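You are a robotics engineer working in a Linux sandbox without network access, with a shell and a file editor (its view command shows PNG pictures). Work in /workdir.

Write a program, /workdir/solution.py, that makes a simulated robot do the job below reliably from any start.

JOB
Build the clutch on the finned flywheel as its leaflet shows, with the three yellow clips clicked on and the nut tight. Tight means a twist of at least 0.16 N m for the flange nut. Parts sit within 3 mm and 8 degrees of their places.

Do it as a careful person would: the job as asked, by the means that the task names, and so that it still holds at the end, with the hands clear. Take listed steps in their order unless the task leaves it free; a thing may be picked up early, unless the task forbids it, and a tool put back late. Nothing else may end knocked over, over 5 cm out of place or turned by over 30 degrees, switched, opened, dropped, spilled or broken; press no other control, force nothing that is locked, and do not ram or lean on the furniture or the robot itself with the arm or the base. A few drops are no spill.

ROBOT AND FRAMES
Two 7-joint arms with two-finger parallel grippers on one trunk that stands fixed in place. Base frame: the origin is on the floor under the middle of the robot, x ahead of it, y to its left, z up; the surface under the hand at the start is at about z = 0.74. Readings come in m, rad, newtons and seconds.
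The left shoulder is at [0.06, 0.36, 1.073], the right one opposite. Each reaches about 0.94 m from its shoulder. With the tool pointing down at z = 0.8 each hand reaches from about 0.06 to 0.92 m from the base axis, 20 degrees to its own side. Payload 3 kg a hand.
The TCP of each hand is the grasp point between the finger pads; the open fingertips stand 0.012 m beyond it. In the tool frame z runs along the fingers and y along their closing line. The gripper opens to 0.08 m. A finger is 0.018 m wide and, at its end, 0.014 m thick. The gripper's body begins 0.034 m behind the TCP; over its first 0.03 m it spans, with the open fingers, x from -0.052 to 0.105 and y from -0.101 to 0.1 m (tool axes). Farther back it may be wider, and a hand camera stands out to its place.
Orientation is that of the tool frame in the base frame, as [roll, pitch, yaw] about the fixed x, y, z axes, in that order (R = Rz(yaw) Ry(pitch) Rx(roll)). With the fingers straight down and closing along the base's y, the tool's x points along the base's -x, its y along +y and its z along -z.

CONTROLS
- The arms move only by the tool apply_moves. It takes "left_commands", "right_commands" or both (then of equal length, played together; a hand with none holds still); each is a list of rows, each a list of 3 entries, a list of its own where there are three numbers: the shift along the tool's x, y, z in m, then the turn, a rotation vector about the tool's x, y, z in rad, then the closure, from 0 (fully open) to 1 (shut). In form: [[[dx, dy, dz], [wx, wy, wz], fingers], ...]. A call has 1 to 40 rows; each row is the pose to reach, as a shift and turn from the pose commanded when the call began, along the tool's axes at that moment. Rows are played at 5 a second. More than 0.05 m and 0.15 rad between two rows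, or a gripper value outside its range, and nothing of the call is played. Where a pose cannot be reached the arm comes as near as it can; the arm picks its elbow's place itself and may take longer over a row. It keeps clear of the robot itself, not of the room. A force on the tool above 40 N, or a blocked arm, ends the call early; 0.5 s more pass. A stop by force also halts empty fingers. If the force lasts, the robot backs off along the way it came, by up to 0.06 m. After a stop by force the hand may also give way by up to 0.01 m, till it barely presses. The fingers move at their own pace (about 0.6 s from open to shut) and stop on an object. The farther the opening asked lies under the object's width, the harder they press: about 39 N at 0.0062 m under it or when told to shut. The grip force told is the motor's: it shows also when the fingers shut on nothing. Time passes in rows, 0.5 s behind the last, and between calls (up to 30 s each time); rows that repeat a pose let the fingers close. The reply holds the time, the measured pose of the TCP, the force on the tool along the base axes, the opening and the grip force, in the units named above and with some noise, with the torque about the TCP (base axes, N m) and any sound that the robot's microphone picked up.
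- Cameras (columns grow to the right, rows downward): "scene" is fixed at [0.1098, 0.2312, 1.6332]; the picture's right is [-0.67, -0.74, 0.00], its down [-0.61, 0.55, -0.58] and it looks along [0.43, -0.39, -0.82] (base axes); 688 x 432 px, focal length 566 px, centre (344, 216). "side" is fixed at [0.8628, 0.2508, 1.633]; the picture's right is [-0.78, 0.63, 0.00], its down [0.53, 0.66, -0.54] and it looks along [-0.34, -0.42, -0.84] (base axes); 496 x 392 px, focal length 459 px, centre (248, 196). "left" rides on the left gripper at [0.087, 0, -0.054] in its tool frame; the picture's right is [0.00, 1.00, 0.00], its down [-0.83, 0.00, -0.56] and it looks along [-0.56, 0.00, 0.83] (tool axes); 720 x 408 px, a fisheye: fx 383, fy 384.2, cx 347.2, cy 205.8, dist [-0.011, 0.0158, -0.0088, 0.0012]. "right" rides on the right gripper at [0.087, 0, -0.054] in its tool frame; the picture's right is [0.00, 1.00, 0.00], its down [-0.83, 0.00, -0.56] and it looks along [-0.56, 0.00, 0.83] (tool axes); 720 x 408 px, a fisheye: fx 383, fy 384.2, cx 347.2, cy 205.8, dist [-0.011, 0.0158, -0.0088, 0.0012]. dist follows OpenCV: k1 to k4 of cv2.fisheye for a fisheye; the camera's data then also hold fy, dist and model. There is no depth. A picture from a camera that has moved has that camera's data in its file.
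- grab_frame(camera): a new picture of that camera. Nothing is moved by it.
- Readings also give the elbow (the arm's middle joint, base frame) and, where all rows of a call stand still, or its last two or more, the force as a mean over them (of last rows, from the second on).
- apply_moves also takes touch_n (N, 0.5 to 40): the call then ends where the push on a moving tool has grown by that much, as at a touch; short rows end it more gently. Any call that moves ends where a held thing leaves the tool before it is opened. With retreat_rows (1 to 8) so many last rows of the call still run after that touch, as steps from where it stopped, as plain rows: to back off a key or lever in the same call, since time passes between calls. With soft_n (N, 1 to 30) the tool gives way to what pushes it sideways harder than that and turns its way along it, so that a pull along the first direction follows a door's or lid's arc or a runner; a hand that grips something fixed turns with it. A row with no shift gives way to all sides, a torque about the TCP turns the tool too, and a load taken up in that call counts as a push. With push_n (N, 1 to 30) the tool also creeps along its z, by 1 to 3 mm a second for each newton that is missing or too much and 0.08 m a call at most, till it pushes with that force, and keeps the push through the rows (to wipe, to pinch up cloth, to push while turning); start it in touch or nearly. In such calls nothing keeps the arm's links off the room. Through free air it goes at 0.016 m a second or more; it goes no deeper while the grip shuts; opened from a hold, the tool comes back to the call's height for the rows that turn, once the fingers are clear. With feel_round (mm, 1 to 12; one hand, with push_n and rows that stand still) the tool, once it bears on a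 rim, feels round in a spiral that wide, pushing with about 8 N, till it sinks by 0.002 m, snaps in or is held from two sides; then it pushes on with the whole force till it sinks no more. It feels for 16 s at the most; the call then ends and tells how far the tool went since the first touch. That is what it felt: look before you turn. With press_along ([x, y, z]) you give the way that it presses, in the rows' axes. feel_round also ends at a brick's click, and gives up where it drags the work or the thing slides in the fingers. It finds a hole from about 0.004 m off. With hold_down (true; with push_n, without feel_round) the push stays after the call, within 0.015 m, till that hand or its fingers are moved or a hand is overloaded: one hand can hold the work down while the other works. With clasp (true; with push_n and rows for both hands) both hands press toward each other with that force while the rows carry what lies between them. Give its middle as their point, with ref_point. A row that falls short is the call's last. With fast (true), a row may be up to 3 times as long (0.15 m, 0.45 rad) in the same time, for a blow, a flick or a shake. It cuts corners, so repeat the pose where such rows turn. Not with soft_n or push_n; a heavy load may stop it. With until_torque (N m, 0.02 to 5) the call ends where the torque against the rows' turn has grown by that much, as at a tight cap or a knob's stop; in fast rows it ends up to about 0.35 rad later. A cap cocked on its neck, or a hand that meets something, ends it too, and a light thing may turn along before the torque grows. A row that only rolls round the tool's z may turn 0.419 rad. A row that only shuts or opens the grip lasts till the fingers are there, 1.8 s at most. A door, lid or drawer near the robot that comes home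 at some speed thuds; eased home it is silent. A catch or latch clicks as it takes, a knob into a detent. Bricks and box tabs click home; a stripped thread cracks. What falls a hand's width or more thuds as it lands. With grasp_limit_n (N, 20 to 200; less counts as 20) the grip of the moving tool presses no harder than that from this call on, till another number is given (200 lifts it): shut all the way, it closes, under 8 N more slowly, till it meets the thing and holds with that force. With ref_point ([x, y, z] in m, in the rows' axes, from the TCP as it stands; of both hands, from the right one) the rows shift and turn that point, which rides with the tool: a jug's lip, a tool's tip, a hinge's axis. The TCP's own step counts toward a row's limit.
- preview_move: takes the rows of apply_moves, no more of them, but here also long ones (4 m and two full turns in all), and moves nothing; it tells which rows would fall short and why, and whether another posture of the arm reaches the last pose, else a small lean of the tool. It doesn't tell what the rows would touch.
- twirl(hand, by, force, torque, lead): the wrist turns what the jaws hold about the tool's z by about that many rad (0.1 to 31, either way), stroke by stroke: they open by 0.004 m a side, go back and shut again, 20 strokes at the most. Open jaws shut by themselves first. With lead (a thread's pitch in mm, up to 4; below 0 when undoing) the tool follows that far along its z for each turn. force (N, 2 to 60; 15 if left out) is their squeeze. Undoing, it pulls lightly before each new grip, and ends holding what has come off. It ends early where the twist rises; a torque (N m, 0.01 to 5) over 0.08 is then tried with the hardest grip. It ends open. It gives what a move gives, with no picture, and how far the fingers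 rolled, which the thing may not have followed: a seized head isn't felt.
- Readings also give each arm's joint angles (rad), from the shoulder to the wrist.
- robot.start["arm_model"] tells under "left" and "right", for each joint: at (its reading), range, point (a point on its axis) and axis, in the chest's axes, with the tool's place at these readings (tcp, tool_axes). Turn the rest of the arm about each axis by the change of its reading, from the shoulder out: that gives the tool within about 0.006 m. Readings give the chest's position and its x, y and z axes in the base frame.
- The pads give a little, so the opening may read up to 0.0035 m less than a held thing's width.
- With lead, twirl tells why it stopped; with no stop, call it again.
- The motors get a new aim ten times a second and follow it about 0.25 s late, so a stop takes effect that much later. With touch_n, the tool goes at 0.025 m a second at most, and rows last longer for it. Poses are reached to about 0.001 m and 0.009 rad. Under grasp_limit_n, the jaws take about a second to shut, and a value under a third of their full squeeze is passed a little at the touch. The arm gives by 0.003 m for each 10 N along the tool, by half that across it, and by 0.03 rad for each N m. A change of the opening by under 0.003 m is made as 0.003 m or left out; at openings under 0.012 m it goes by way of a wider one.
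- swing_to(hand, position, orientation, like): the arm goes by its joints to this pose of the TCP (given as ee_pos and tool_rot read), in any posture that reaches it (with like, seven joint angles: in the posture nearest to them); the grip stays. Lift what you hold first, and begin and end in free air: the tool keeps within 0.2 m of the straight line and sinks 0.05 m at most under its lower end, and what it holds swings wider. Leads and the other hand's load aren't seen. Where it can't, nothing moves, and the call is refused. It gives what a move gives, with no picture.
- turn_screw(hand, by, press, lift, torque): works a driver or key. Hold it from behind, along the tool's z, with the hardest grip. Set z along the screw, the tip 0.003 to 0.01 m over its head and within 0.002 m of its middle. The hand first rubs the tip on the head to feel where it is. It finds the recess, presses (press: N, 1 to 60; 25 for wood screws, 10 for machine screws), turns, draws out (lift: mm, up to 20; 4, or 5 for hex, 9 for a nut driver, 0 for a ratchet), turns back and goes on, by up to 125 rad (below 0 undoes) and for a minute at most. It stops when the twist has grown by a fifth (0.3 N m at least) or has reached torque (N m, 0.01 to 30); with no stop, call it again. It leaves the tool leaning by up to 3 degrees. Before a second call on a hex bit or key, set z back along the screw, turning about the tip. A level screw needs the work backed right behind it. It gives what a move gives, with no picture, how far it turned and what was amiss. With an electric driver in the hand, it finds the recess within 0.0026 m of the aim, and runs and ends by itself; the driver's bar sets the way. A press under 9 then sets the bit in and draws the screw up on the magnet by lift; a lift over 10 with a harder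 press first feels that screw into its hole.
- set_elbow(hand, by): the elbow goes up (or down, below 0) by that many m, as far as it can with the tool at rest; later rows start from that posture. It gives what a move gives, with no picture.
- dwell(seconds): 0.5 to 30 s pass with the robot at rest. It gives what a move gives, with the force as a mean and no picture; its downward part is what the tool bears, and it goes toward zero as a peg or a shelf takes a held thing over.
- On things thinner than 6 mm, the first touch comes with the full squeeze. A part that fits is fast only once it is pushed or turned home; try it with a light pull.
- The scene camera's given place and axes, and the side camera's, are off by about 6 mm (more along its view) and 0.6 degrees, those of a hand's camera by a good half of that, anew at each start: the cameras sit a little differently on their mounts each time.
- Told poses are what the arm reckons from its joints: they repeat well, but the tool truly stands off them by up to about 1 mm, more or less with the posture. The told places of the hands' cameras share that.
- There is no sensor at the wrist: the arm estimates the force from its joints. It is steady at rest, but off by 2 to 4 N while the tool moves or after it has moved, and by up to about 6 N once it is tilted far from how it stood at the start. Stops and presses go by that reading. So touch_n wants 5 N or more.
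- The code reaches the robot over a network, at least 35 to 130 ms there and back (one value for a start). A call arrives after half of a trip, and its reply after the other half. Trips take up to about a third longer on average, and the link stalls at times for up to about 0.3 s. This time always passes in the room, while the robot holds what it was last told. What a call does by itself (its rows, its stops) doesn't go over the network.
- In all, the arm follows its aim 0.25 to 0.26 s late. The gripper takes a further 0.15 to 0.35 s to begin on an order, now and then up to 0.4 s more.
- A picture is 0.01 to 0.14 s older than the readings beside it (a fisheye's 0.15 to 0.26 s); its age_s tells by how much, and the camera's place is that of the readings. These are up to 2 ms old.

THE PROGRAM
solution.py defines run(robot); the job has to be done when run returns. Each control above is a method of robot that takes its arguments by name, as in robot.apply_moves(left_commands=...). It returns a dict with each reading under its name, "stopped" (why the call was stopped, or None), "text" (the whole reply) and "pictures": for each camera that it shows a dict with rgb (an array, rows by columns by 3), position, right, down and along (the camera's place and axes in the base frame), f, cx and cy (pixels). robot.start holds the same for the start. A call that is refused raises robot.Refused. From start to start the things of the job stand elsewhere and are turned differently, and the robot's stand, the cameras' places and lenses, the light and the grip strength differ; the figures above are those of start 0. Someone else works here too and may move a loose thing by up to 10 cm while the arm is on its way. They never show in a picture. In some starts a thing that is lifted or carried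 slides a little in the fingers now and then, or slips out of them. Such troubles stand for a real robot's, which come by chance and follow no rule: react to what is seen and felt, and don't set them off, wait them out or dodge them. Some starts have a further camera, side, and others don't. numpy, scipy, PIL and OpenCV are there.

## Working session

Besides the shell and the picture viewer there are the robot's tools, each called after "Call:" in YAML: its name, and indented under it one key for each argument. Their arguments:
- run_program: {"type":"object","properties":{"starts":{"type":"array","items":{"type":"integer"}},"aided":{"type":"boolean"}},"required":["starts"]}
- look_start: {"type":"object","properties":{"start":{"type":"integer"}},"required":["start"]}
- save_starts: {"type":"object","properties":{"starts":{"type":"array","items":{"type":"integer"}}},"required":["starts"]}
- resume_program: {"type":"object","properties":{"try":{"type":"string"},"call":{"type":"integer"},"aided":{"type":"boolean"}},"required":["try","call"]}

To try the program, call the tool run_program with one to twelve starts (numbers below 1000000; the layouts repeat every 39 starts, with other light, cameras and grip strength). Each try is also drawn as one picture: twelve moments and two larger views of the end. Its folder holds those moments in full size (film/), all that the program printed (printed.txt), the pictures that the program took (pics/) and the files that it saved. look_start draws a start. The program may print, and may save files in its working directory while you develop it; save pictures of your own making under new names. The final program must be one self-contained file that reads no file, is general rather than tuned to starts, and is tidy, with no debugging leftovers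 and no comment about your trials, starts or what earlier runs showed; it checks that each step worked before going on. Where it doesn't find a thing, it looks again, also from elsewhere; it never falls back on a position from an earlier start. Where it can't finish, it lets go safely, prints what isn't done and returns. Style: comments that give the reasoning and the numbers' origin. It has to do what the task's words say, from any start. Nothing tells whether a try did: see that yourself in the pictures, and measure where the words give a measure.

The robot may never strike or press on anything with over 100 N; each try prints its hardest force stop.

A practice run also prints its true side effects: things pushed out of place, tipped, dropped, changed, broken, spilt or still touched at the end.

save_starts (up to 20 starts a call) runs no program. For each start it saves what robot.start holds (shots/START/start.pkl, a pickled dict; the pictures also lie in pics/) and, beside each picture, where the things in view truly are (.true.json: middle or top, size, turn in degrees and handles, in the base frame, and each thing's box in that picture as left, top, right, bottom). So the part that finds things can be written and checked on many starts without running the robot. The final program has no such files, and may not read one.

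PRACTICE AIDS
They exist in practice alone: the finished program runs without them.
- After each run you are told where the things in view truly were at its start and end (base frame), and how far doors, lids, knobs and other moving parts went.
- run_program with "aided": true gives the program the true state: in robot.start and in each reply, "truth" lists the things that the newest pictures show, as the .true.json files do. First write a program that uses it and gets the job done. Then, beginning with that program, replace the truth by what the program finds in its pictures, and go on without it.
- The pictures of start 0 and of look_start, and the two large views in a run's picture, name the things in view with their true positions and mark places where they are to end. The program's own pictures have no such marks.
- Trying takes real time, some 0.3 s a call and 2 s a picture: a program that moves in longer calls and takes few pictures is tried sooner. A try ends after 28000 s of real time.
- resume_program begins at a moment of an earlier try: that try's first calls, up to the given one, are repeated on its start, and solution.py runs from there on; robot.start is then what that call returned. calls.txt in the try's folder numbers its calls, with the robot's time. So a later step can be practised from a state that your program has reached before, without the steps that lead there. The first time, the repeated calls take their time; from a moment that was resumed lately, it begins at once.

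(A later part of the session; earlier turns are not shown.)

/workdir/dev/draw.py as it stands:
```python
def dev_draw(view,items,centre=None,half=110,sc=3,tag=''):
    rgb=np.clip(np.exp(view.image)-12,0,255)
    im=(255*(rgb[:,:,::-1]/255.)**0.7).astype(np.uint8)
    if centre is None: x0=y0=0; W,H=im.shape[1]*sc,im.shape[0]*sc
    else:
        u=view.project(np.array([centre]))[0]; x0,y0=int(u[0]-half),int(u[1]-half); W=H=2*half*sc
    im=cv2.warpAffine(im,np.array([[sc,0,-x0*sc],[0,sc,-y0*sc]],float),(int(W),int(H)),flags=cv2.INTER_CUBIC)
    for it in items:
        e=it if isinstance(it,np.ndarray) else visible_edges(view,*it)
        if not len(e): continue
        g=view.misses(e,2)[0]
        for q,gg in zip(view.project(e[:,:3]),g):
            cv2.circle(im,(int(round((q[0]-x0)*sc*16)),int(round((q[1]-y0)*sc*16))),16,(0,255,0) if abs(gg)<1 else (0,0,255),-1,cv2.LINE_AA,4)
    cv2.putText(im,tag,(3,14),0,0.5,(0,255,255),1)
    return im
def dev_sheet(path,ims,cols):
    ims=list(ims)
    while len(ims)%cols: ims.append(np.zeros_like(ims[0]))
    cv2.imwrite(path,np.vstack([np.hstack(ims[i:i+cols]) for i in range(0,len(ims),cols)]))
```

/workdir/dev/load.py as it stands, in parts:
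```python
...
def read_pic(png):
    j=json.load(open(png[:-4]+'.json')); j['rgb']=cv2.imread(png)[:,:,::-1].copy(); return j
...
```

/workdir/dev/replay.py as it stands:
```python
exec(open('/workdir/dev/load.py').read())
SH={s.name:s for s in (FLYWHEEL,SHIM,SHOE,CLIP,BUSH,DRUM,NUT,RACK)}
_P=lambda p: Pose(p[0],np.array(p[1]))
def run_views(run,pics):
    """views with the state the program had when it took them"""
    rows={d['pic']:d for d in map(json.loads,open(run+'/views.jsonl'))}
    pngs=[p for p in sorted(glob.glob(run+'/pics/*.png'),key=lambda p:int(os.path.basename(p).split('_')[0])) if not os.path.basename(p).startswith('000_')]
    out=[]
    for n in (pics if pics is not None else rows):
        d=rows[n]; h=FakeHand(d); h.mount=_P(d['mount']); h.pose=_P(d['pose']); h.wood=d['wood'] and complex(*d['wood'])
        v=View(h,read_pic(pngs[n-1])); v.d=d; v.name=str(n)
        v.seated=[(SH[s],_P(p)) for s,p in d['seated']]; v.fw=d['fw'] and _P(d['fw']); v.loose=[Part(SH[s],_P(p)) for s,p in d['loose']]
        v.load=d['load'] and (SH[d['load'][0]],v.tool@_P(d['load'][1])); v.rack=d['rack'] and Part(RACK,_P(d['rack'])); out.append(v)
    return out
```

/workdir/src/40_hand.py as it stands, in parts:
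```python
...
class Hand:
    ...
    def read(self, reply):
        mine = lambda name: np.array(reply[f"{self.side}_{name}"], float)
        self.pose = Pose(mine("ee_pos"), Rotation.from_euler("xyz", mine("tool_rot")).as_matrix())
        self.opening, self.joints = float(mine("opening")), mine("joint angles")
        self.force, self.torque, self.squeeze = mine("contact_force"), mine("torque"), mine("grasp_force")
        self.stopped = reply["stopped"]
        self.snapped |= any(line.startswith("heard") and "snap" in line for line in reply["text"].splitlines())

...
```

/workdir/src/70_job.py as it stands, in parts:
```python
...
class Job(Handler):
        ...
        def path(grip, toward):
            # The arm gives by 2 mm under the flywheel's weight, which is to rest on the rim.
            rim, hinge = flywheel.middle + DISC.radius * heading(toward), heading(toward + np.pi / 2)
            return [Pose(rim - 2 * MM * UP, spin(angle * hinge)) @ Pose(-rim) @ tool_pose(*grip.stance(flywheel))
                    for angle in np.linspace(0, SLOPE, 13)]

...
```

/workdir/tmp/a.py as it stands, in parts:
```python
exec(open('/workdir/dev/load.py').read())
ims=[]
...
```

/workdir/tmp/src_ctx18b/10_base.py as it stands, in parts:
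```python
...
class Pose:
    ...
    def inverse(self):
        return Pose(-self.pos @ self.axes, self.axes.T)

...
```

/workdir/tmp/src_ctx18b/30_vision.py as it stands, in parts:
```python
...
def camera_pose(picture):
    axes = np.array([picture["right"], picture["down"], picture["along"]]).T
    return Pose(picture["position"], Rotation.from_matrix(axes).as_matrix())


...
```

Call:
run_program:
  starts: [258,259,260,261,262,263,264,265,266,267,268,269]

```text
start 258: the program ran to its end; ended at 773 s after 610 calls; force stops 1, the hardest at 40 N; side effects: none; picture: runs/080_start258/film.png
truly, at the start (base frame, m): finned flywheel middle [0.705, -0.188, 0.776], turned 10.0 degrees; copper shim middle [0.695, 0.086, 0.756], turned -90.0 degrees; clutch shoe middle [0.627, -0.007, 0.746], turned 31.0 degrees; copper shim middle [0.695, 0.04, 0.756], turned -90.0 degrees; clutch shoe middle [0.503, -0.017, 0.746], turned 169.0 degrees; copper shim middle [0.695, -0.006, 0.756], turned -90.0 degrees; clutch shoe middle [0.754, -0.084, 0.746], turned 39.0 degrees; bronze bush middle [0.873, -0.119, 0.756], turned -38.0 degrees; clutch drum middle [0.724, -0.447, 0.76], turned -70.0 degrees; pivot clip middle [0.711, -0.285, 0.744], turned 128.0 degrees; pivot clip middle [0.598, -0.384, 0.744], turned -130.0 degrees; pivot clip middle [0.857, -0.225, 0.744], turned 28.0 degrees; flange nut middle [0.544, -0.178, 0.747], turned 94.0 degrees; valve cap middle [0.695, 0.281, 0.751], turned -90.0 degrees; valve cap middle [0.695, 0.353, 0.751], turned -90.0 degrees
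truly, at the end (base frame, m): finned flywheel middle [0.718, -0.19, 0.776], turned -20.0 degrees; copper shim middle [0.727, -0.166, 0.761], turned 72.0 degrees; clutch shoe middle [0.711, -0.169, 0.768], turned 72.0 degrees; copper shim middle [0.735, -0.209, 0.761], turned -140.0 degrees; clutch shoe middle [0.703, -0.206, 0.768], turned -169.0 degrees; copper shim middle [0.693, -0.195, 0.761], turned -80.0 degrees; clutch shoe middle [0.739, -0.195, 0.768], turned -49.0 degrees; bronze bush middle [0.718, -0.19, 0.786], turned -145.0 degrees; clutch drum middle [0.719, -0.19, 0.782], turned -20.0 degrees; pivot clip middle [0.693, -0.194, 0.778], turned 49.0 degrees; pivot clip middle [0.734, -0.209, 0.778], turned 84.0 degrees; flange nut middle [0.718, -0.19, 0.809], turned 106.0 degrees; valve cap middle [0.695, 0.353, 0.751], turned -90.0 degrees; valve cap middle [0.695, 0.425, 0.751], turned -90.0 degrees; valve cap middle [0.695, 0.281, 0.751], turned -90.0 degrees
The clutch is built.

start 259: the program ran to its end; ended at 832 s after 654 calls; force stops 0; side effects: none; picture: runs/080_start259/film.png
truly, at the start (base frame, m): finned flywheel middle [0.574, -0.289, 0.776], turned 106.0 degrees; copper shim middle [0.645, 0.036, 0.756], turned -90.0 degrees; clutch shoe middle [0.73, 0.037, 0.746], turned -87.0 degrees; copper shim middle [0.645, -0.01, 0.756], turned -90.0 degrees; clutch shoe middle [0.69, -0.154, 0.746], turned -134.0 degrees; copper shim middle [0.645, -0.056, 0.756], turned -90.0 degrees; clutch shoe middle [0.486, -0.105, 0.746], turned 18.0 degrees; bronze bush middle [0.763, -0.276, 0.756], turned -167.0 degrees; clutch drum middle [0.775, -0.424, 0.76], turned 54.0 degrees; pivot clip middle [0.824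, -0.294, 0.744], turned -128.0 degrees; pivot clip middle [0.756, -0.104, 0.744], turned 141.0 degrees; pivot clip middle [0.775, -0.158, 0.744], turned -29.0 degrees; flange nut middle [0.654, -0.478, 0.747], turned 116.0 degrees; valve cap middle [0.645, 0.231, 0.751], turned -90.0 degrees; valve cap middle [0.645, 0.303, 0.751], turned -90.0 degrees; inlet strainer middle [0.73, 0.27, 0.766], turned -90.0 degrees
truly, at the end (base frame, m): finned flywheel middle [0.584, -0.294, 0.776], turned 57.0 degrees; clutch shoe middle [0.597, -0.313, 0.768], turned -92.0 degrees; clutch shoe middle [0.561, -0.296, 0.768], turned 146.0 degrees; clutch shoe middle [0.594, -0.274, 0.768], turned 27.0 degrees; bronze bush middle [0.584, -0.295, 0.786], turned 137.0 degrees; clutch drum middle [0.584, -0.295, 0.782], turned -3.0 degrees; pivot clip middle [0.563, -0.28, 0.778], turned 52.0 degrees; pivot clip middle [0.607, -0.283, 0.778], turned 73.0 degrees; flange nut middle [0.584, -0.294, 0.809], turned -41.0 degrees; valve cap middle [0.645, 0.375, 0.751], turned -90.0 degrees; valve cap middle [0.645, 0.303, 0.751], turned -90.0 degrees; valve cap middle [0.645, 0.231, 0.751], turned -90.0 degrees
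Setback 1: the clip has left the fingers.
Putting it back, as the bush has slid in the fingers.
The clutch is built.

start 260: the program ran to its end; ended at 788 s after 594 calls; force stops 0; side effects: none; picture: runs/080_start260/film.png
truly, at the start (base frame, m): finned flywheel middle [0.739, -0.159, 0.776], turned 7.0 degrees; copper shim middle [0.595, 0.086, 0.756], turned -90.0 degrees; clutch shoe middle [0.613, 0.137, 0.746], turned -88.0 degrees; copper shim middle [0.595, 0.04, 0.756], turned -90.0 degrees; clutch shoe middle [0.71, 0.186, 0.746], turned 117.0 degrees; copper shim middle [0.595, -0.006, 0.756], turned -90.0 degrees; clutch shoe middle [0.481, -0.131, 0.746], turned 133.0 degrees; bronze bush middle [0.658, 0.021, 0.756], turned -163.0 degrees; clutch drum middle [0.701, -0.312, 0.76], turned 92.0 degrees; pivot clip middle [0.629, -0.175, 0.744], turned 42.0 degrees; pivot clip middle [0.627, -0.354, 0.744], turned 79.0 degrees; pivot clip middle [0.641, -0.041, 0.744], turned -21.0 degrees; flange nut middle [0.682, -0.402, 0.747], turned -135.0 degrees; valve cap middle [0.595, 0.281, 0.751], turned -90.0 degrees; valve cap middle [0.595, 0.353, 0.751], turned -90.0 degrees; inlet strainer middle [0.68, 0.32, 0.766], turned -90.0 degrees
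truly, at the end (base frame, m): finned flywheel middle [0.718, -0.14, 0.776], turned 0.0 degrees; clutch shoe middle [0.71, -0.161, 0.768], turned -149.0 degrees; clutch shoe middle [0.741, -0.137, 0.768], turned -30.0 degrees; clutch shoe middle [0.705, -0.122, 0.768], turned 91.0 degrees; bronze bush middle [0.719, -0.14, 0.786], turned -173.0 degrees; clutch drum middle [0.719, -0.14, 0.782], turned 60.0 degrees; flange nut middle [0.718, -0.14, 0.809], turned -113.0 degrees; valve cap middle [0.595, 0.353, 0.751], turned -90.0 degrees; valve cap middle [0.595, 0.425, 0.751], turned -90.0 degrees; valve cap middle [0.595, 0.281, 0.751], turned -90.0 degrees; inlet strainer middle [0.68, 0.32, 0.766], turned -90.0 degrees; sealing ring middle [0.68, 0.415, 0.757], turned -90.0 degrees
The clutch is built.

start 261: the program ran to its end; ended at 776 s after 619 calls; force stops 0; side effects: none; picture: runs/080_start261/film.png
truly, at the start (base frame, m): finned flywheel middle [0.667, -0.178, 0.776], turned 82.0 degrees; copper shim middle [0.695, 0.036, 0.756], turned -90.0 degrees; clutch shoe middle [0.644, -0.346, 0.746], turned 64.0 degrees; copper shim middle [0.695, -0.01, 0.756], turned -90.0 degrees; clutch shoe middle [0.552, -0.059, 0.746], turned -173.0 degrees; copper shim middle [0.695, -0.056, 0.756], turned -90.0 degrees; clutch shoe middle [0.798, 0.057, 0.746], turned -19.0 degrees; bronze bush middle [0.863, -0.142, 0.756], turned 33.0 degrees; clutch drum middle [0.755, -0.422, 0.76], turned 56.0 degrees; pivot clip middle [0.84, -0.189, 0.744], turned -115.0 degrees; pivot clip middle [0.545, -0.246, 0.744], turned -87.0 degrees; pivot clip middle [0.781, -0.203, 0.744], turned -128.0 degrees; flange nut middle [0.629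, -0.411, 0.747], turned 179.0 degrees; valve cap middle [0.695, 0.231, 0.751], turned -90.0 degrees; valve cap middle [0.695, 0.303, 0.751], turned -90.0 degrees; inlet strainer middle [0.78, 0.27, 0.766], turned -90.0 degrees
truly, at the end (base frame, m): finned flywheel middle [0.687, -0.173, 0.776], turned 48.0 degrees; copper shim middle [0.712, -0.165, 0.761], turned -90.0 degrees; clutch shoe middle [0.7, -0.154, 0.768], turned 19.0 degrees; copper shim middle [0.682, -0.198, 0.761], turned -12.0 degrees; clutch shoe middle [0.665, -0.172, 0.768], turned 140.0 degrees; copper shim middle [0.668, -0.156, 0.761], turned -132.0 degrees; clutch shoe middle [0.697, -0.193, 0.768], turned -102.0 degrees; bronze bush middle [0.687, -0.173, 0.786], turned -44.0 degrees; clutch drum middle [0.688, -0.173, 0.782], turned 47.0 degrees; pivot clip middle [0.711, -0.165, 0.778], turned 52.0 degrees; pivot clip middle [0.682, -0.198, 0.778], turned -69.0 degrees; pivot clip middle [0.668, -0.156, 0.778], turned 160.0 degrees; flange nut middle [0.687, -0.173, 0.809], turned 164.0 degrees; valve cap middle [0.695, 0.375, 0.751], turned -90.0 degrees; valve cap middle [0.695, 0.303, 0.751], turned -90.0 degrees
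The clutch is built.

start 262: the program ran to its end; ended at 851 s after 644 calls; force stops 1, the hardest at 40 N; side effects: none; picture: runs/080_start262/film.png
truly, at the start (base frame, m): finned flywheel middle [0.638, -0.116, 0.776], turned 56.0 degrees; copper shim middle [0.645, 0.086, 0.756], turned -90.0 degrees; clutch shoe middle [0.776, -0.131, 0.746], turned -175.0 degrees; copper shim middle [0.645, 0.04, 0.756], turned -90.0 degrees; clutch shoe middle [0.797, 0.043, 0.746], turned 16.0 degrees; copper shim middle [0.645, -0.006, 0.756], turned -90.0 degrees; clutch shoe middle [0.784, -0.241, 0.746], turned -170.0 degrees; bronze bush middle [0.549, -0.379, 0.756], turned -171.0 degrees; clutch drum middle [0.774, -0.362, 0.76], turned -144.0 degrees; pivot clip middle [0.585, -0.331, 0.744], turned -74.0 degrees; pivot clip middle [0.716, -0.009, 0.744], turned -115.0 degrees; pivot clip middle [0.486, -0.306, 0.744], turned -173.0 degrees; flange nut middle [0.823, -0.046, 0.747], turned -3.0 degrees; valve cap middle [0.645, 0.281, 0.751], turned -90.0 degrees; valve cap middle [0.645, 0.353, 0.751], turned -90.0 degrees; inlet strainer middle [0.73, 0.32, 0.766], turned -90.0 degrees
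truly, at the end (base frame, m): finned flywheel middle [0.65, -0.114, 0.776], turned 42.0 degrees; copper shim middle [0.675, -0.109, 0.761], turned -78.0 degrees; clutch shoe middle [0.628, -0.11, 0.768], turned 132.0 degrees; copper shim middle [0.633, -0.096, 0.761], turned -137.0 degrees; clutch shoe middle [0.665, -0.098, 0.768], turned 13.0 degrees; copper shim middle [0.642, -0.139, 0.761], turned 2.0 degrees; clutch shoe middle [0.658, -0.136, 0.768], turned -108.0 degrees; bronze bush middle [0.65, -0.115, 0.786], turned -177.0 degrees; clutch drum middle [0.651, -0.114, 0.782], turned -138.0 degrees; pivot clip middle [0.642, -0.139, 0.778], turned -77.0 degrees; pivot clip middle [0.675, -0.109, 0.778], turned -136.0 degrees; flange nut middle [0.65, -0.114, 0.809], turned -109.0 degrees; valve cap middle [0.645, 0.353, 0.751], turned -90.0 degrees; valve cap middle [0.645, 0.425, 0.751], turned -90.0 degrees; valve cap middle [0.645, 0.281, 0.751], turned -90.0 degrees
Setback 1: the shim is not where it was.
The clutch is built.

start 263: the program ran to its end; ended at 770 s after 562 calls; force stops 0; side effects: none; picture: runs/080_start263/film.png
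truly, at the start (base frame, m): finned flywheel middle [0.651, -0.15, 0.776], turned 165.0 degrees; copper shim middle [0.589, 0.086, 0.756], turned -92.0 degrees; clutch shoe middle [0.76, -0.105, 0.746], turned 161.0 degrees; copper shim middle [0.592, 0.052, 0.751], turned -94.0 degrees; clutch shoe middle [0.732, -0.017, 0.746], turned -91.0 degrees; copper shim middle [0.595, -0.006, 0.756], turned -90.0 degrees; clutch shoe middle [0.465, -0.066, 0.746], turned -16.0 degrees; bronze bush middle [0.406, -0.32, 0.756], turned 40.0 degrees; clutch drum middle [0.757, -0.404, 0.76], turned 158.0 degrees; pivot clip middle [0.583, -0.444, 0.744], turned -106.0 degrees; pivot clip middle [0.525, -0.331, 0.744], turned 143.0 degrees; pivot clip middle [0.688, -0.285, 0.744], turned 52.0 degrees; flange nut middle [0.666, 0.05, 0.747], turned -58.0 degrees; valve cap middle [0.595, 0.281, 0.751], turned -90.0 degrees
truly, at the end (base frame, m): finned flywheel middle [0.66, -0.147, 0.776], turned 144.0 degrees; copper shim middle [0.685, -0.15, 0.761], turned -116.0 degrees; clutch shoe middle [0.64, -0.136, 0.768], turned 115.0 degrees; copper shim middle [0.644, -0.167, 0.761], turned -175.0 degrees; clutch shoe middle [0.66, -0.169, 0.768], turned -125.0 degrees; copper shim middle [0.649, -0.123, 0.761], turned -155.0 degrees; clutch shoe middle [0.679, -0.135, 0.768], turned -6.0 degrees; bronze bush middle [0.66, -0.147, 0.786], turned 22.0 degrees; clutch drum middle [0.661, -0.147, 0.782], turned 144.0 degrees; pivot clip middle [0.685, -0.149, 0.778], turned 145.0 degrees; pivot clip middle [0.649, -0.123, 0.778], turned 128.0 degrees; pivot clip middle [0.645, -0.167, 0.778], turned 32.0 degrees; flange nut middle [0.66, -0.147, 0.809], turned -60.0 degrees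; valve cap middle [0.595, 0.353, 0.751], turned -90.0 degrees; valve cap middle [0.595, 0.425, 0.751], turned -90.0 degrees; valve cap middle [0.595, 0.281, 0.751], turned -90.0 degrees
The clutch is built.

start 264: the program ran to its end; ended at 710 s after 542 calls; force stops 0; side effects: none; picture: runs/080_start264/film.png
truly, at the start (base frame, m): finned flywheel middle [0.681, -0.137, 0.776], turned 102.0 degrees; copper shim middle [0.595, 0.086, 0.756], turned -90.0 degrees; clutch shoe middle [0.675, 0.044, 0.746], turned -85.0 degrees; copper shim middle [0.595, 0.04, 0.756], turned -90.0 degrees; clutch shoe middle [0.645, 0.181, 0.746], turned -31.0 degrees; copper shim middle [0.595, -0.006, 0.756], turned -90.0 degrees; clutch shoe middle [0.583, -0.1, 0.746], turned -90.0 degrees; bronze bush middle [0.604, -0.265, 0.756], turned -148.0 degrees; clutch drum middle [0.541, -0.377, 0.76], turned 147.0 degrees; pivot clip middle [0.592, -0.208, 0.744], turned 85.0 degrees; pivot clip middle [0.565, -0.048, 0.744], turned -20.0 degrees; pivot clip middle [0.526, -0.14, 0.744], turned -80.0 degrees; flange nut middle [0.706, -0.276, 0.747], turned -88.0 degrees; air chamber middle [0.76, 0.32, 0.777], turned -90.0 degrees; valve cap middle [0.595, 0.281, 0.751], turned -90.0 degrees; inlet strainer middle [0.68, 0.32, 0.766], turned -90.0 degrees
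truly, at the end (base frame, m): finned flywheel middle [0.696, -0.137, 0.776], turned 79.0 degrees; copper shim middle [0.712, -0.117, 0.761], turned 174.0 degrees; clutch shoe middle [0.675, -0.147, 0.768], turned 168.0 degrees; copper shim middle [0.704, -0.161, 0.761], turned -160.0 degrees; clutch shoe middle [0.697, -0.114, 0.768], turned 51.0 degrees; copper shim middle [0.671, -0.132, 0.761], turned -102.0 degrees; clutch shoe middle [0.714, -0.149, 0.768], turned -71.0 degrees; bronze bush middle [0.696, -0.137, 0.786], turned -167.0 degrees; clutch drum middle [0.696, -0.137, 0.782], turned 139.0 degrees; pivot clip middle [0.671, -0.132, 0.778], turned 13.0 degrees; pivot clip middle [0.704, -0.161, 0.778], turned 0.0 degrees; pivot clip middle [0.712, -0.117, 0.778], turned -131.0 degrees; flange nut middle [0.696, -0.137, 0.809], turned -63.0 degrees; valve cap middle [0.595, 0.353, 0.751], turned -90.0 degrees; valve cap middle [0.595, 0.425, 0.751], turned -90.0 degrees; valve cap middle [0.595, 0.281, 0.751], turned -90.0 degrees
The clutch is built.

start 265: the program ran to its end; ended at 1084 s after 819 calls; force stops 0; side effects: none; picture: runs/080_start265/film.png
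truly, at the start (base frame, m): finned flywheel middle [0.535, -0.126, 0.776], turned 69.0 degrees; copper shim middle [0.595, 0.086, 0.756], turned -90.0 degrees; clutch shoe middle [0.777, -0.258, 0.746], turned 50.0 degrees; copper shim middle [0.595, 0.04, 0.756], turned -90.0 degrees; clutch shoe middle [0.463, 0.035, 0.746], turned 154.0 degrees; copper shim middle [0.595, -0.006, 0.756], turned -90.0 degrees; clutch shoe middle [0.728, 0.037, 0.746], turned 91.0 degrees; bronze bush middle [0.65, -0.076, 0.756], turned -108.0 degrees; clutch drum middle [0.502, -0.367, 0.76], turned 161.0 degrees; pivot clip middle [0.663, -0.396, 0.744], turned -174.0 degrees; pivot clip middle [0.68, -0.346, 0.744], turned -30.0 degrees; pivot clip middle [0.591, -0.318, 0.744], turned 100.0 degrees; flange nut middle [0.646, -0.143, 0.747], turned -6.0 degrees; valve cap middle [0.595, 0.281, 0.751], turned -90.0 degrees; inlet strainer middle [0.68, 0.32, 0.766], turned -90.0 degrees; air chamber middle [0.76, 0.32, 0.777], turned -90.0 degrees
truly, at the end (base frame, m): finned flywheel middle [0.546, -0.126, 0.776], turned 41.0 degrees; copper shim middle [0.538, -0.151, 0.761], turned -20.0 degrees; clutch shoe middle [0.561, -0.109, 0.768], turned 11.0 degrees; copper shim middle [0.571, -0.122, 0.761], turned -78.0 degrees; clutch shoe middle [0.524, -0.122, 0.768], turned 132.0 degrees; copper shim middle [0.529, -0.107, 0.761], turned -138.0 degrees; clutch shoe middle [0.553, -0.148, 0.768], turned -109.0 degrees; bronze bush middle [0.546, -0.126, 0.786], turned 176.0 degrees; clutch drum middle [0.547, -0.126, 0.782], turned 160.0 degrees; pivot clip middle [0.571, -0.122, 0.778], turned -164.0 degrees; pivot clip middle [0.538, -0.151, 0.778], turned -49.0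 degrees; pivot clip middle [0.53, -0.107, 0.778], turned 64.0 degrees; flange nut middle [0.546, -0.126, 0.809], turned 119.0 degrees; valve cap middle [0.595, 0.353, 0.751], turned -90.0 degrees; valve cap middle [0.595, 0.425, 0.751], turned -90.0 degrees; valve cap middle [0.595, 0.281, 0.751], turned -90.0 degrees
Setback 1: the shoe has left the fingers.
Setback 2: the shoe is not where it was.
Setback 3: the shoe has left the fingers.
Setback 4: the shoe has left the fingers.
Putting it back, as the bush has slid in the fingers.
The clutch is built.

start 266: the program ran to its end; ended at 1003 s after 786 calls; force stops 0; side effects: none; picture: runs/080_start266/film.png
truly, at the start (base frame, m): finned flywheel middle [0.661, -0.128, 0.776], turned -45.0 degrees; copper shim middle [0.595, 0.086, 0.756], turned -90.0 degrees; clutch shoe middle [0.718, 0.067, 0.746], turned -46.0 degrees; copper shim middle [0.595, 0.04, 0.756], turned -90.0 degrees; clutch shoe middle [0.687, 0.202, 0.746], turned -74.0 degrees; copper shim middle [0.595, -0.006, 0.756], turned -90.0 degrees; clutch shoe middle [0.528, -0.03, 0.746], turned 170.0 degrees; bronze bush middle [0.766, -0.258, 0.756], turned -170.0 degrees; clutch drum middle [0.6, -0.378, 0.76], turned -120.0 degrees; pivot clip middle [0.734, -0.001, 0.744], turned -113.0 degrees; pivot clip middle [0.778, -0.216, 0.744], turned 158.0 degrees; pivot clip middle [0.662, -0.28, 0.744], turned 16.0 degrees; flange nut middle [0.79, -0.395, 0.747], turned 63.0 degrees; valve cap middle [0.595, 0.281, 0.751], turned -90.0 degrees; inlet strainer middle [0.68, 0.32, 0.766], turned -90.0 degrees; air chamber middle [0.76, 0.32, 0.777], turned -90.0 degrees
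truly, at the end (base frame, m): finned flywheel middle [0.671, -0.126, 0.776], turned -62.0 degrees; copper shim middle [0.693, -0.114, 0.761], turned 34.0 degrees; clutch shoe middle [0.68, -0.106, 0.768], turned 29.0 degrees; copper shim middle [0.669, -0.152, 0.761], turned -2.0 degrees; clutch shoe middle [0.684, -0.145, 0.768], turned -92.0 degrees; copper shim middle [0.649, -0.113, 0.761], turned -121.0 degrees; clutch shoe middle [0.648, -0.129, 0.768], turned 148.0 degrees; bronze bush middle [0.671, -0.126, 0.786], turned -165.0 degrees; clutch drum middle [0.671, -0.126, 0.782], turned -123.0 degrees; pivot clip middle [0.649, -0.113, 0.778], turned -160.0 degrees; pivot clip middle [0.693, -0.114, 0.778], turned -99.0 degrees; flange nut middle [0.671, -0.126, 0.809], turned -175.0 degrees; valve cap middle [0.595, 0.353, 0.751], turned -90.0 degrees; valve cap middle [0.595, 0.425, 0.751], turned -90.0 degrees; valve cap middle [0.595, 0.281, 0.751], turned -90.0 degrees; inlet strainer middle [0.68, 0.32, 0.766], turned -90.0 degrees
Setback 1: the shim has left the fingers.
Setback 2: the shoe has left the fingers.
Setback 3: the nut has left the fingers.
The clutch is built.

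start 267: the program ran to its end; ended at 772 s after 600 calls; force stops 0; side effects: none; picture: runs/080_start267/film.png
truly, at the start (base frame, m): finned flywheel middle [0.446, -0.098, 0.776], turned 86.0 degrees; copper shim middle [0.595, 0.086, 0.756], turned -90.0 degrees; clutch shoe middle [0.555, -0.33, 0.746], turned 44.0 degrees; copper shim middle [0.595, 0.04, 0.756], turned -90.0 degrees; clutch shoe middle [0.662, 0.009, 0.746], turned 157.0 degrees; copper shim middle [0.595, -0.006, 0.756], turned -90.0 degrees; clutch shoe middle [0.525, 0.141, 0.746], turned -100.0 degrees; bronze bush middle [0.772, -0.29, 0.756], turned 15.0 degrees; clutch drum middle [0.67, -0.282, 0.76], turned 46.0 degrees; pivot clip middle [0.716, -0.406, 0.744], turned -79.0 degrees; pivot clip middle [0.542, -0.096, 0.744], turned -66.0 degrees; pivot clip middle [0.673, -0.15, 0.744], turned 47.0 degrees; flange nut middle [0.766, -0.007, 0.747], turned 96.0 degrees; inlet strainer middle [0.68, 0.32, 0.766], turned -90.0 degrees; valve cap middle [0.595, 0.281, 0.751], turned -90.0 degrees; air chamber middle [0.76, 0.32, 0.777], turned -90.0 degrees
truly, at the end (base frame, m): finned flywheel middle [0.453, -0.096, 0.776], turned 69.0 degrees; copper shim middle [0.473, -0.08, 0.761], turned -68.0 degrees; clutch shoe middle [0.458, -0.074, 0.768], turned 39.0 degrees; copper shim middle [0.456, -0.121, 0.761], turned -165.0 degrees; clutch shoe middle [0.431, -0.102, 0.768], turned 158.0 degrees; copper shim middle [0.429, -0.087, 0.761], turned -111.0 degrees; clutch shoe middle [0.469, -0.112, 0.768], turned -81.0 degrees; bronze bush middle [0.453, -0.096, 0.786], turned 18.0 degrees; clutch drum middle [0.453, -0.096, 0.782], turned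 8.0 degrees; pivot clip middle [0.473, -0.08, 0.778], turned -28.0 degrees; pivot clip middle [0.457, -0.121, 0.778], turned -149.0 degrees; pivot clip middle [0.429, -0.087, 0.778], turned -20.0 degrees; flange nut middle [0.453, -0.096, 0.809], turned -100.0 degrees; valve cap middle [0.595, 0.353, 0.751], turned -90.0 degrees; valve cap middle [0.595, 0.425, 0.751], turned -90.0 degrees; valve cap middle [0.595, 0.281, 0.751], turned -90.0 degrees
The clutch is built.

start 268: the program ran to its end; ended at 800 s after 618 calls; force stops 0; side effects: none; picture: runs/080_start268/film.png
truly, at the start (base frame, m): finned flywheel middle [0.491, -0.025, 0.776], turned 21.0 degrees; copper shim middle [0.595, 0.086, 0.756], turned -90.0 degrees; clutch shoe middle [0.702, 0.093, 0.746], turned -161.0 degrees; copper shim middle [0.595, 0.04, 0.756], turned -90.0 degrees; clutch shoe middle [0.817, 0.169, 0.746], turned -62.0 degrees; copper shim middle [0.595, -0.006, 0.756], turned -90.0 degrees; clutch shoe middle [0.443, 0.08, 0.746], turned -99.0 degrees; bronze bush middle [0.714, 0.023, 0.756], turned -155.0 degrees; clutch drum middle [0.537, -0.266, 0.76], turned 145.0 degrees; pivot clip middle [0.643, -0.307, 0.744], turned 124.0 degrees; pivot clip middle [0.658, -0.146, 0.744], turned -16.0 degrees; pivot clip middle [0.777, -0.056, 0.744], turned 50.0 degrees; flange nut middle [0.729, -0.208, 0.747], turned -153.0 degrees; valve cap middle [0.595, 0.281, 0.751], turned -90.0 degrees; valve cap middle [0.595, 0.353, 0.751], turned -90.0 degrees; inlet strainer middle [0.68, 0.32, 0.766], turned -90.0 degrees
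truly, at the end (base frame, m): finned flywheel middle [0.493, -0.022, 0.776], turned 3.0 degrees; copper shim middle [0.492, 0.003, 0.761], turned -160.0 degrees; clutch shoe middle [0.478, -0.005, 0.768], turned 93.0 degrees; copper shim middle [0.472, -0.036, 0.761], turned -59.0 degrees; clutch shoe middle [0.486, -0.044, 0.768], turned -147.0 degrees; copper shim middle [0.516, -0.034, 0.761], turned -117.0 degrees; clutch shoe middle [0.516, -0.018, 0.768], turned -27.0 degrees; bronze bush middle [0.493, -0.022, 0.786], turned -166.0 degrees; clutch drum middle [0.493, -0.022, 0.782], turned 123.0 degrees; pivot clip middle [0.516, -0.034, 0.778], turned 113.0 degrees; pivot clip middle [0.472, -0.036, 0.778], turned -34.0 degrees; pivot clip middle [0.492, 0.003, 0.778], turned -20.0 degrees; flange nut middle [0.493, -0.022, 0.809], turned 21.0 degrees; valve cap middle [0.595, 0.353, 0.751], turned -90.0 degrees; valve cap middle [0.595, 0.425, 0.751], turned -90.0 degrees; valve cap middle [0.595, 0.281, 0.751], turned -90.0 degrees
The clutch is built.

start 269: the program ran to its end; ended at 825 s after 619 calls; force stops 0; side effects: none; picture: runs/080_start269/film.png
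truly, at the start (base frame, m): finned flywheel middle [0.64, -0.267, 0.776], turned 51.0 degrees; copper shim middle [0.745, 0.036, 0.756], turned -90.0 degrees; clutch shoe middle [0.783, -0.137, 0.746], turned -146.0 degrees; copper shim middle [0.745, -0.01, 0.756], turned -90.0 degrees; clutch shoe middle [0.663, -0.106, 0.746], turned -151.0 degrees; copper shim middle [0.745, -0.056, 0.756], turned -90.0 degrees; clutch shoe middle [0.677, -0.028, 0.746], turned 131.0 degrees; bronze bush middle [0.87, -0.192, 0.756], turned 16.0 degrees; clutch drum middle [0.847, -0.496, 0.76], turned -104.0 degrees; pivot clip middle [0.773, -0.363, 0.744], turned -7.0 degrees; pivot clip middle [0.807, -0.196, 0.744], turned -123.0 degrees; pivot clip middle [0.814, -0.296, 0.744], turned -58.0 degrees; flange nut middle [0.891, -0.113, 0.747], turned -147.0 degrees; valve cap middle [0.745, 0.231, 0.751], turned -90.0 degrees; valve cap middle [0.745, 0.303, 0.751], turned -90.0 degrees; inlet strainer middle [0.83, 0.27, 0.766], turned -90.0 degrees
truly, at the end (base frame, m): finned flywheel middle [0.645, -0.268, 0.776], turned 32.0 degrees; copper shim middle [0.633, -0.291, 0.761], turned -52.0 degrees; clutch shoe middle [0.624, -0.261, 0.768], turned 123.0 degrees; clutch shoe middle [0.649, -0.291, 0.768], turned -118.0 degrees; clutch shoe middle [0.662, -0.254, 0.768], turned 4.0 degrees; bronze bush middle [0.645, -0.268, 0.786], turned -55.0 degrees; clutch drum middle [0.646, -0.268, 0.782], turned -28.0 degrees; pivot clip middle [0.671, -0.267, 0.778], turned -135.0 degrees; flange nut middle [0.645, -0.268, 0.809], turned -69.0 degrees
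The clutch is built.
```

```bash
cd /workdir; ls runs/080_start260 runs/080_start260/film | head -30; ls runs/080_start260/pics | tail -3; tail -25 runs/080_start260/calls.txt | cut -c1-200; grep -h "pull_tight" runs/076_*/log.txt | grep True | cut -c1-120 | head -12
```

```text
runs/080_start260:
calls.txt
film
film.png
pics
printed.txt
solution.py

runs/080_start260/film:
00_0s.png
01_37s.png
02_73s.png
03_116s.png
04_147s.png
05_206s.png
06_255s.png
07_352s.png
08_437s.png
09_599s.png
10_701s.png
11_788s.png
635_right.png
641_right.json
641_right.png
570 753.4 s dwell
571 753.5 s grab_frame
572 757.2 s apply_moves
573 758.0 s apply_moves
574 759.1 s apply_moves
575 760.3 s dwell
576 760.4 s grab_frame
577 762.5 s apply_moves
578 765.6 s apply_moves
579 766.7 s dwell
580 766.8 s grab_frame
581 767.8 s apply_moves
582 769.4 s apply_moves
583 772.1 s apply_moves
584 773.2 s dwell
585 773.4 s grab_frame
586 777.1 s apply_moves
587 777.9 s apply_moves
588 779.0 s apply_moves
589 780.1 s dwell
590 780.2 s grab_frame
591 782.3 s apply_moves
592 783.4 s apply_moves
593 784.4 s apply_moves
594 788.3 s swing_to
 787  1008    pull_tight -> True
 611   803    pull_tight -> True
 675   840    pull_tight -> True
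 629   812    pull_tight -> True
 605   758    pull_tight -> True
 579   731    pull_tight -> True
 618   797    pull_tight -> True
 589   760    pull_tight -> True
 556   678    pull_tight -> True
 561   752    pull_tight -> True
 596   818    pull_tight -> True
 944  1156    pull_tight -> True
```

```bash
cd /workdir && for f in runs/076_*/log.txt; do grep -B14 "pull_tight -> True" $f | grep "push_n" | sed -E 's/.*(Tz [-0-9.]+).*/\1/' | tr '\n' ' '; grep -B14 "pull_tight -> True" $f | grep "locate_by_drum" | sed -E 's/.* (y[-0-9.]+) .*/\1/' | tr '\n' ' '; echo; done
cat > tmp/m1.py <<'E'
exec(open('/workdir/dev/load.py').read())
END={258:(.718,-.19),259:(.584,-.294),260:(.718,-.14),261:(.687,-.173),262:(.65,-.114),263:(.66,-.147),264:(.696,-.137),265:(.546,-.126),266:(.671,-.126),267:(.453,-.096),268:(.493,-.022),269:(.645,-.268)}
tiles=[]
for s,xy in END.items():
    pngs=sorted(glob.glob('runs/080_start%d/pics/*.png'%s),key=lambda p:int(os.path.basename(p).split('_')[0]))[4:]
    best=None
    def crop(p,z):
        j=read_pic(p)
        if 'dist' not in j: return None
        q=camera_pose(j).inverse()(np.array([*xy,z])); r=np.hypot(q[0],q[1]); a=np.arctan2(r,q[2]); u=q[:2]/r*a*j['f']+(j['cx'],j['cy'])
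        h=0.06/np.linalg.norm(q)*j['f']
        if a>0.5 or np.linalg.norm(q)>0.2: return None
        M=np.array([[100/h,0,100-u[0]*100/h],[0,100/h,100-u[1]*100/h]]); return cv2.warpAffine(j['rgb'],M,(200,200))
    for p in pngs[-45:]:
        c=crop(p,0.778)
        if c is None: continue
        f=c.astype(float); y=((f[...,1]>2.2*f[...,2])&(f[...,1]>0.72*f[...,0])&(f[...,1]>110)).sum()
        if y>700: best=c
    last=crop(pngs[-1],0.79)
    t=np.hstack([best if best is not None else np.zeros((200,200,3),np.uint8),last if last is not None else np.zeros((200,200,3),np.uint8)]).copy()
    cv2.putText(t,str(s),(3,14),0,0.5,(255,255,0),1); tiles.append(t)
cv2.imwrite('tmp/m1.png',np.vstack([np.hstack(tiles[i:i+3]) for i in range(0,12,3)])[:,:,::-1])
E
python3 tmp/m1.py
```

```text
Tz -0.07 Tz 0.31 y6.3 y3.2 
Tz -0.1 Tz 0.36 y11.7 y-0.7 
Tz 0.03 Tz 0.49 y57.5 y51.6 
Tz -0.08 Tz 0.35 y37.9 y27.5 
Tz 0.13 Tz 0.52 y106.2 y99.3 
Tz 0.05 Tz 0.52 y101.5 y89.4 
Tz 0.16 Tz 0.61 y58.0 y50.4 
Tz -0.17 Tz 0.25 y-10.7 y-18.3 
Tz 0.02 Tz 0.4 y51.4 y39.0 
Tz -0.16 Tz 0.22 y75.2 y65.3 
Tz -0.01 Tz 0.6 y27.1 y14.2 
Tz 0.23 Tz 0.5 y20.4 y9.5 
```

View /workdir/tmp/m1.png

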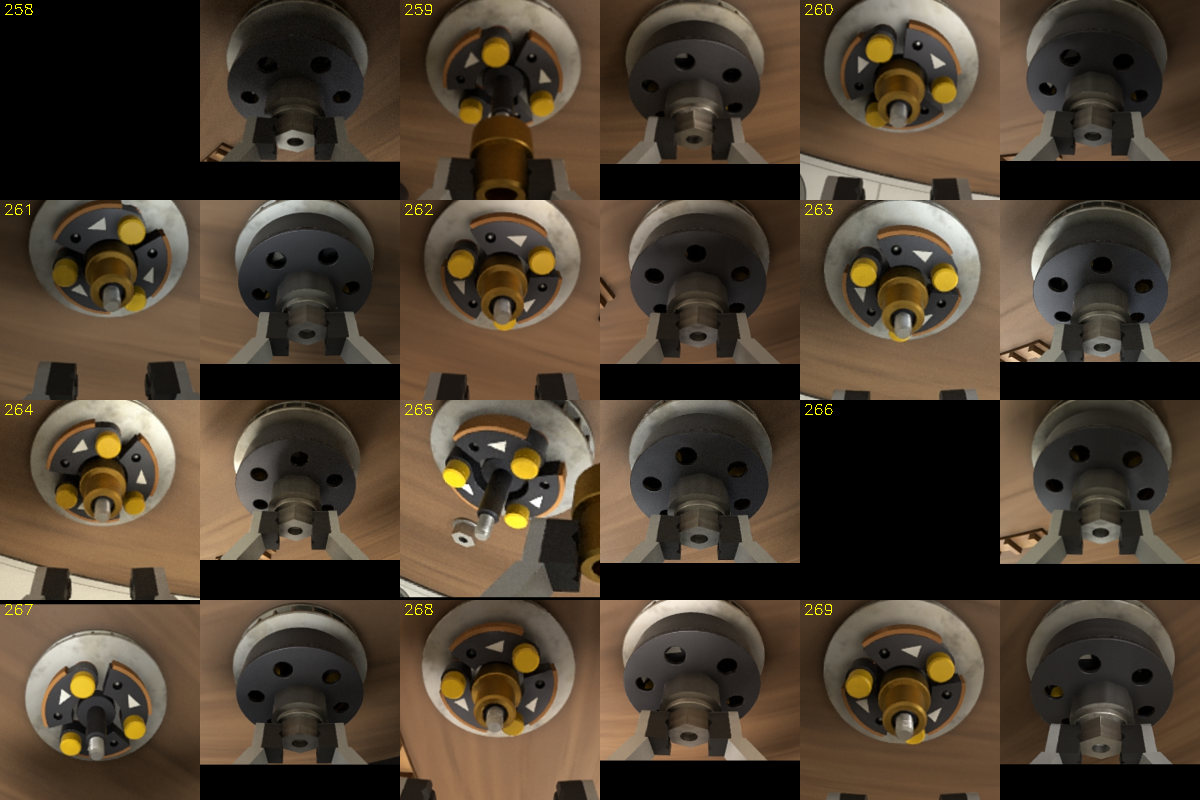

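```bash
cd /workdir && grep -B42 "pull_tight -> True" runs/076_start230/log.txt | grep -v "look ->\|locate ->" | cut -c1-165; sed -e 's/^tiles=\[\]/END={k:END[k] for k in (258,266)}; tiles=[]/' -e 's/pngs\[-45:\]/pngs[-70:]/' -e 's/(f\[...,1\]>110)/(f[...,1]>70)/' -e 's/0.72\*f/0.68*f/' -e 's/y>700/y>450/' -e 's/np.vstack(\[np.hstack(tiles\[i:i+3\]) for i in range(0,12,3)\])/np.hstack(tiles)/' tmp/m1.py > tmp/m2.py; python3 tmp/m2.py
```

```text
 757   964     . r [ 648.6 -268.6   79.3] o18.5 g23 F [1.6, 0.6, 5.1] Tz -0.03 e-207  
 759   965     locate_by_drum -> [ 649.2 -269.6   -0.1] y7.0 t0.00
 759   965    pull_tight -> False
 760   967    . r [ 648.6 -268.6   79.3] o29.7 g0 F [0.6, -1.6, 0.8] Tz -0.03 e-207  
 761   970    . r [ 648.2 -270.3   81.4] o29.7 g0 F [-0.4, -1.2, 0.5] Tz -0.13 e-335  
 763   971     measure_flywheel -> [ 649.5 -269.3   -0.1] y6.9 t0.00 m0.72
 763   971    find_on_seat -> nut [ 0.1 -0.1  1.5] y-100.0 t0.00 m0.93 
 764   972    . r [ 648.9 -269.7   79.9] o29.7 g0 F [-0.8, -1.4, 1.1] Tz -0.11 e-336  
 765   973    . r [ 649.  -269.7   80. ] o18.5 g23 F [-0.7, -1.3, 1.1] Tz -0.09 e-336  
 765   973    pull_tight -0.04
 766   982     . r [ 649.2 -269.5   78.9] o18.5 g23 F [-7.1, -1.7, 16.8] Tz -0.02 e-231 {'push_n': 16, 'until_torque': 0.3} 
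 768   983     locate_by_drum -> [ 649.4 -269.4   -0.1] y6.8 t0.00
 769   986     . r [ 649.5 -269.4   78.8] o18.5 g23 F [-5.4, -0.9, 15.9] Tz -0.06 e-223 {'push_n': 16} 
 770   987     . r [ 649.5 -269.4   78.8] o18.5 g23 F [-5.5, -0.7, 15.7] Tz -0.06 e-224  
 771   988     . r [ 649.5 -269.4   78.8] o18.5 g24 F [-1.6, -0.3, 4.7] Tz -0.07 e-224  
 773   989     locate_by_drum -> [ 649.7 -269.5   -0.1] y7.0 t0.00
 773   989    pull_tight -> False
 774   991    . r [ 649.5 -269.5   78.8] o29.7 g0 F [-0.1, -0.3, 0.1] Tz -0.04 e-224  
 775   994    . r [ 649.2 -269.1   81.1] o29.7 g0 F [-0.6, -2.6, -0.4] Tz -0.11 e-349  
 777   995     measure_flywheel -> [ 650.3 -269.1   -0.2] y6.9 t0.00 m0.74
 777   995    find_on_seat -> nut [ 0.2 -0.   0.5] y-96.3 t0.00 m0.87 
 778   996    . r [ 650.6 -269.8   79.4] o29.7 g0 F [-0.6, -2.0, 0.0] Tz -0.04 e-349  
 779   997    . r [ 650.7 -269.8   79.5] o18.5 g23 F [-0.5, -2.0, -0.3] Tz -0.07 e-349  
 779   997    pull_tight -0.05
 780  1000     . r [ 651.1 -269.4   78.5] o18.5 g23 F [-1.9, -0.7, 1.0] Tz -0.07 e-333 {'push_n': 16, 'until_torque': 0.3} ['stopped in row 11 (right hand): the torq
 782  1002     locate_by_drum -> [ 650.6 -268.8   -0.2] y6.3 t0.00
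 783  1005     . r [ 653.9 -268.8   77.1] o19.6 g23 F [-2.5, 0.3, 16.2] Tz 0.31 e-327 {'push_n': 16} 
 784  1006     . r [ 653.9 -268.9   77.1] o19.6 g23 F [-2.8, 0.7, 16.9] Tz -0.02 e-327  
 785  1007     . r [ 653.9 -268.9   77.1] o19.6 g23 F [1.2, 1.1, 6.7] Tz 0.02 e-327  
 787  1008     locate_by_drum -> [ 653.  -267.5   -0.2] y3.2 t0.00
 787  1008    pull_tight -> True
```

View /workdir/tmp/m1.png

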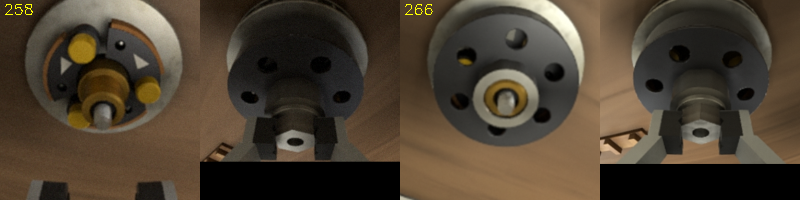

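```bash
cd /workdir && sed -e 's/(258,266)/(266,)/' -e 's/pngs\[-70:\]/pngs[-90:-44]/' tmp/m2.py > tmp/m3.py; python3 tmp/m3.py; md5sum solution.py
```

```text
0e70e57d65342abb1ec414c755d6b11e  solution.py
```

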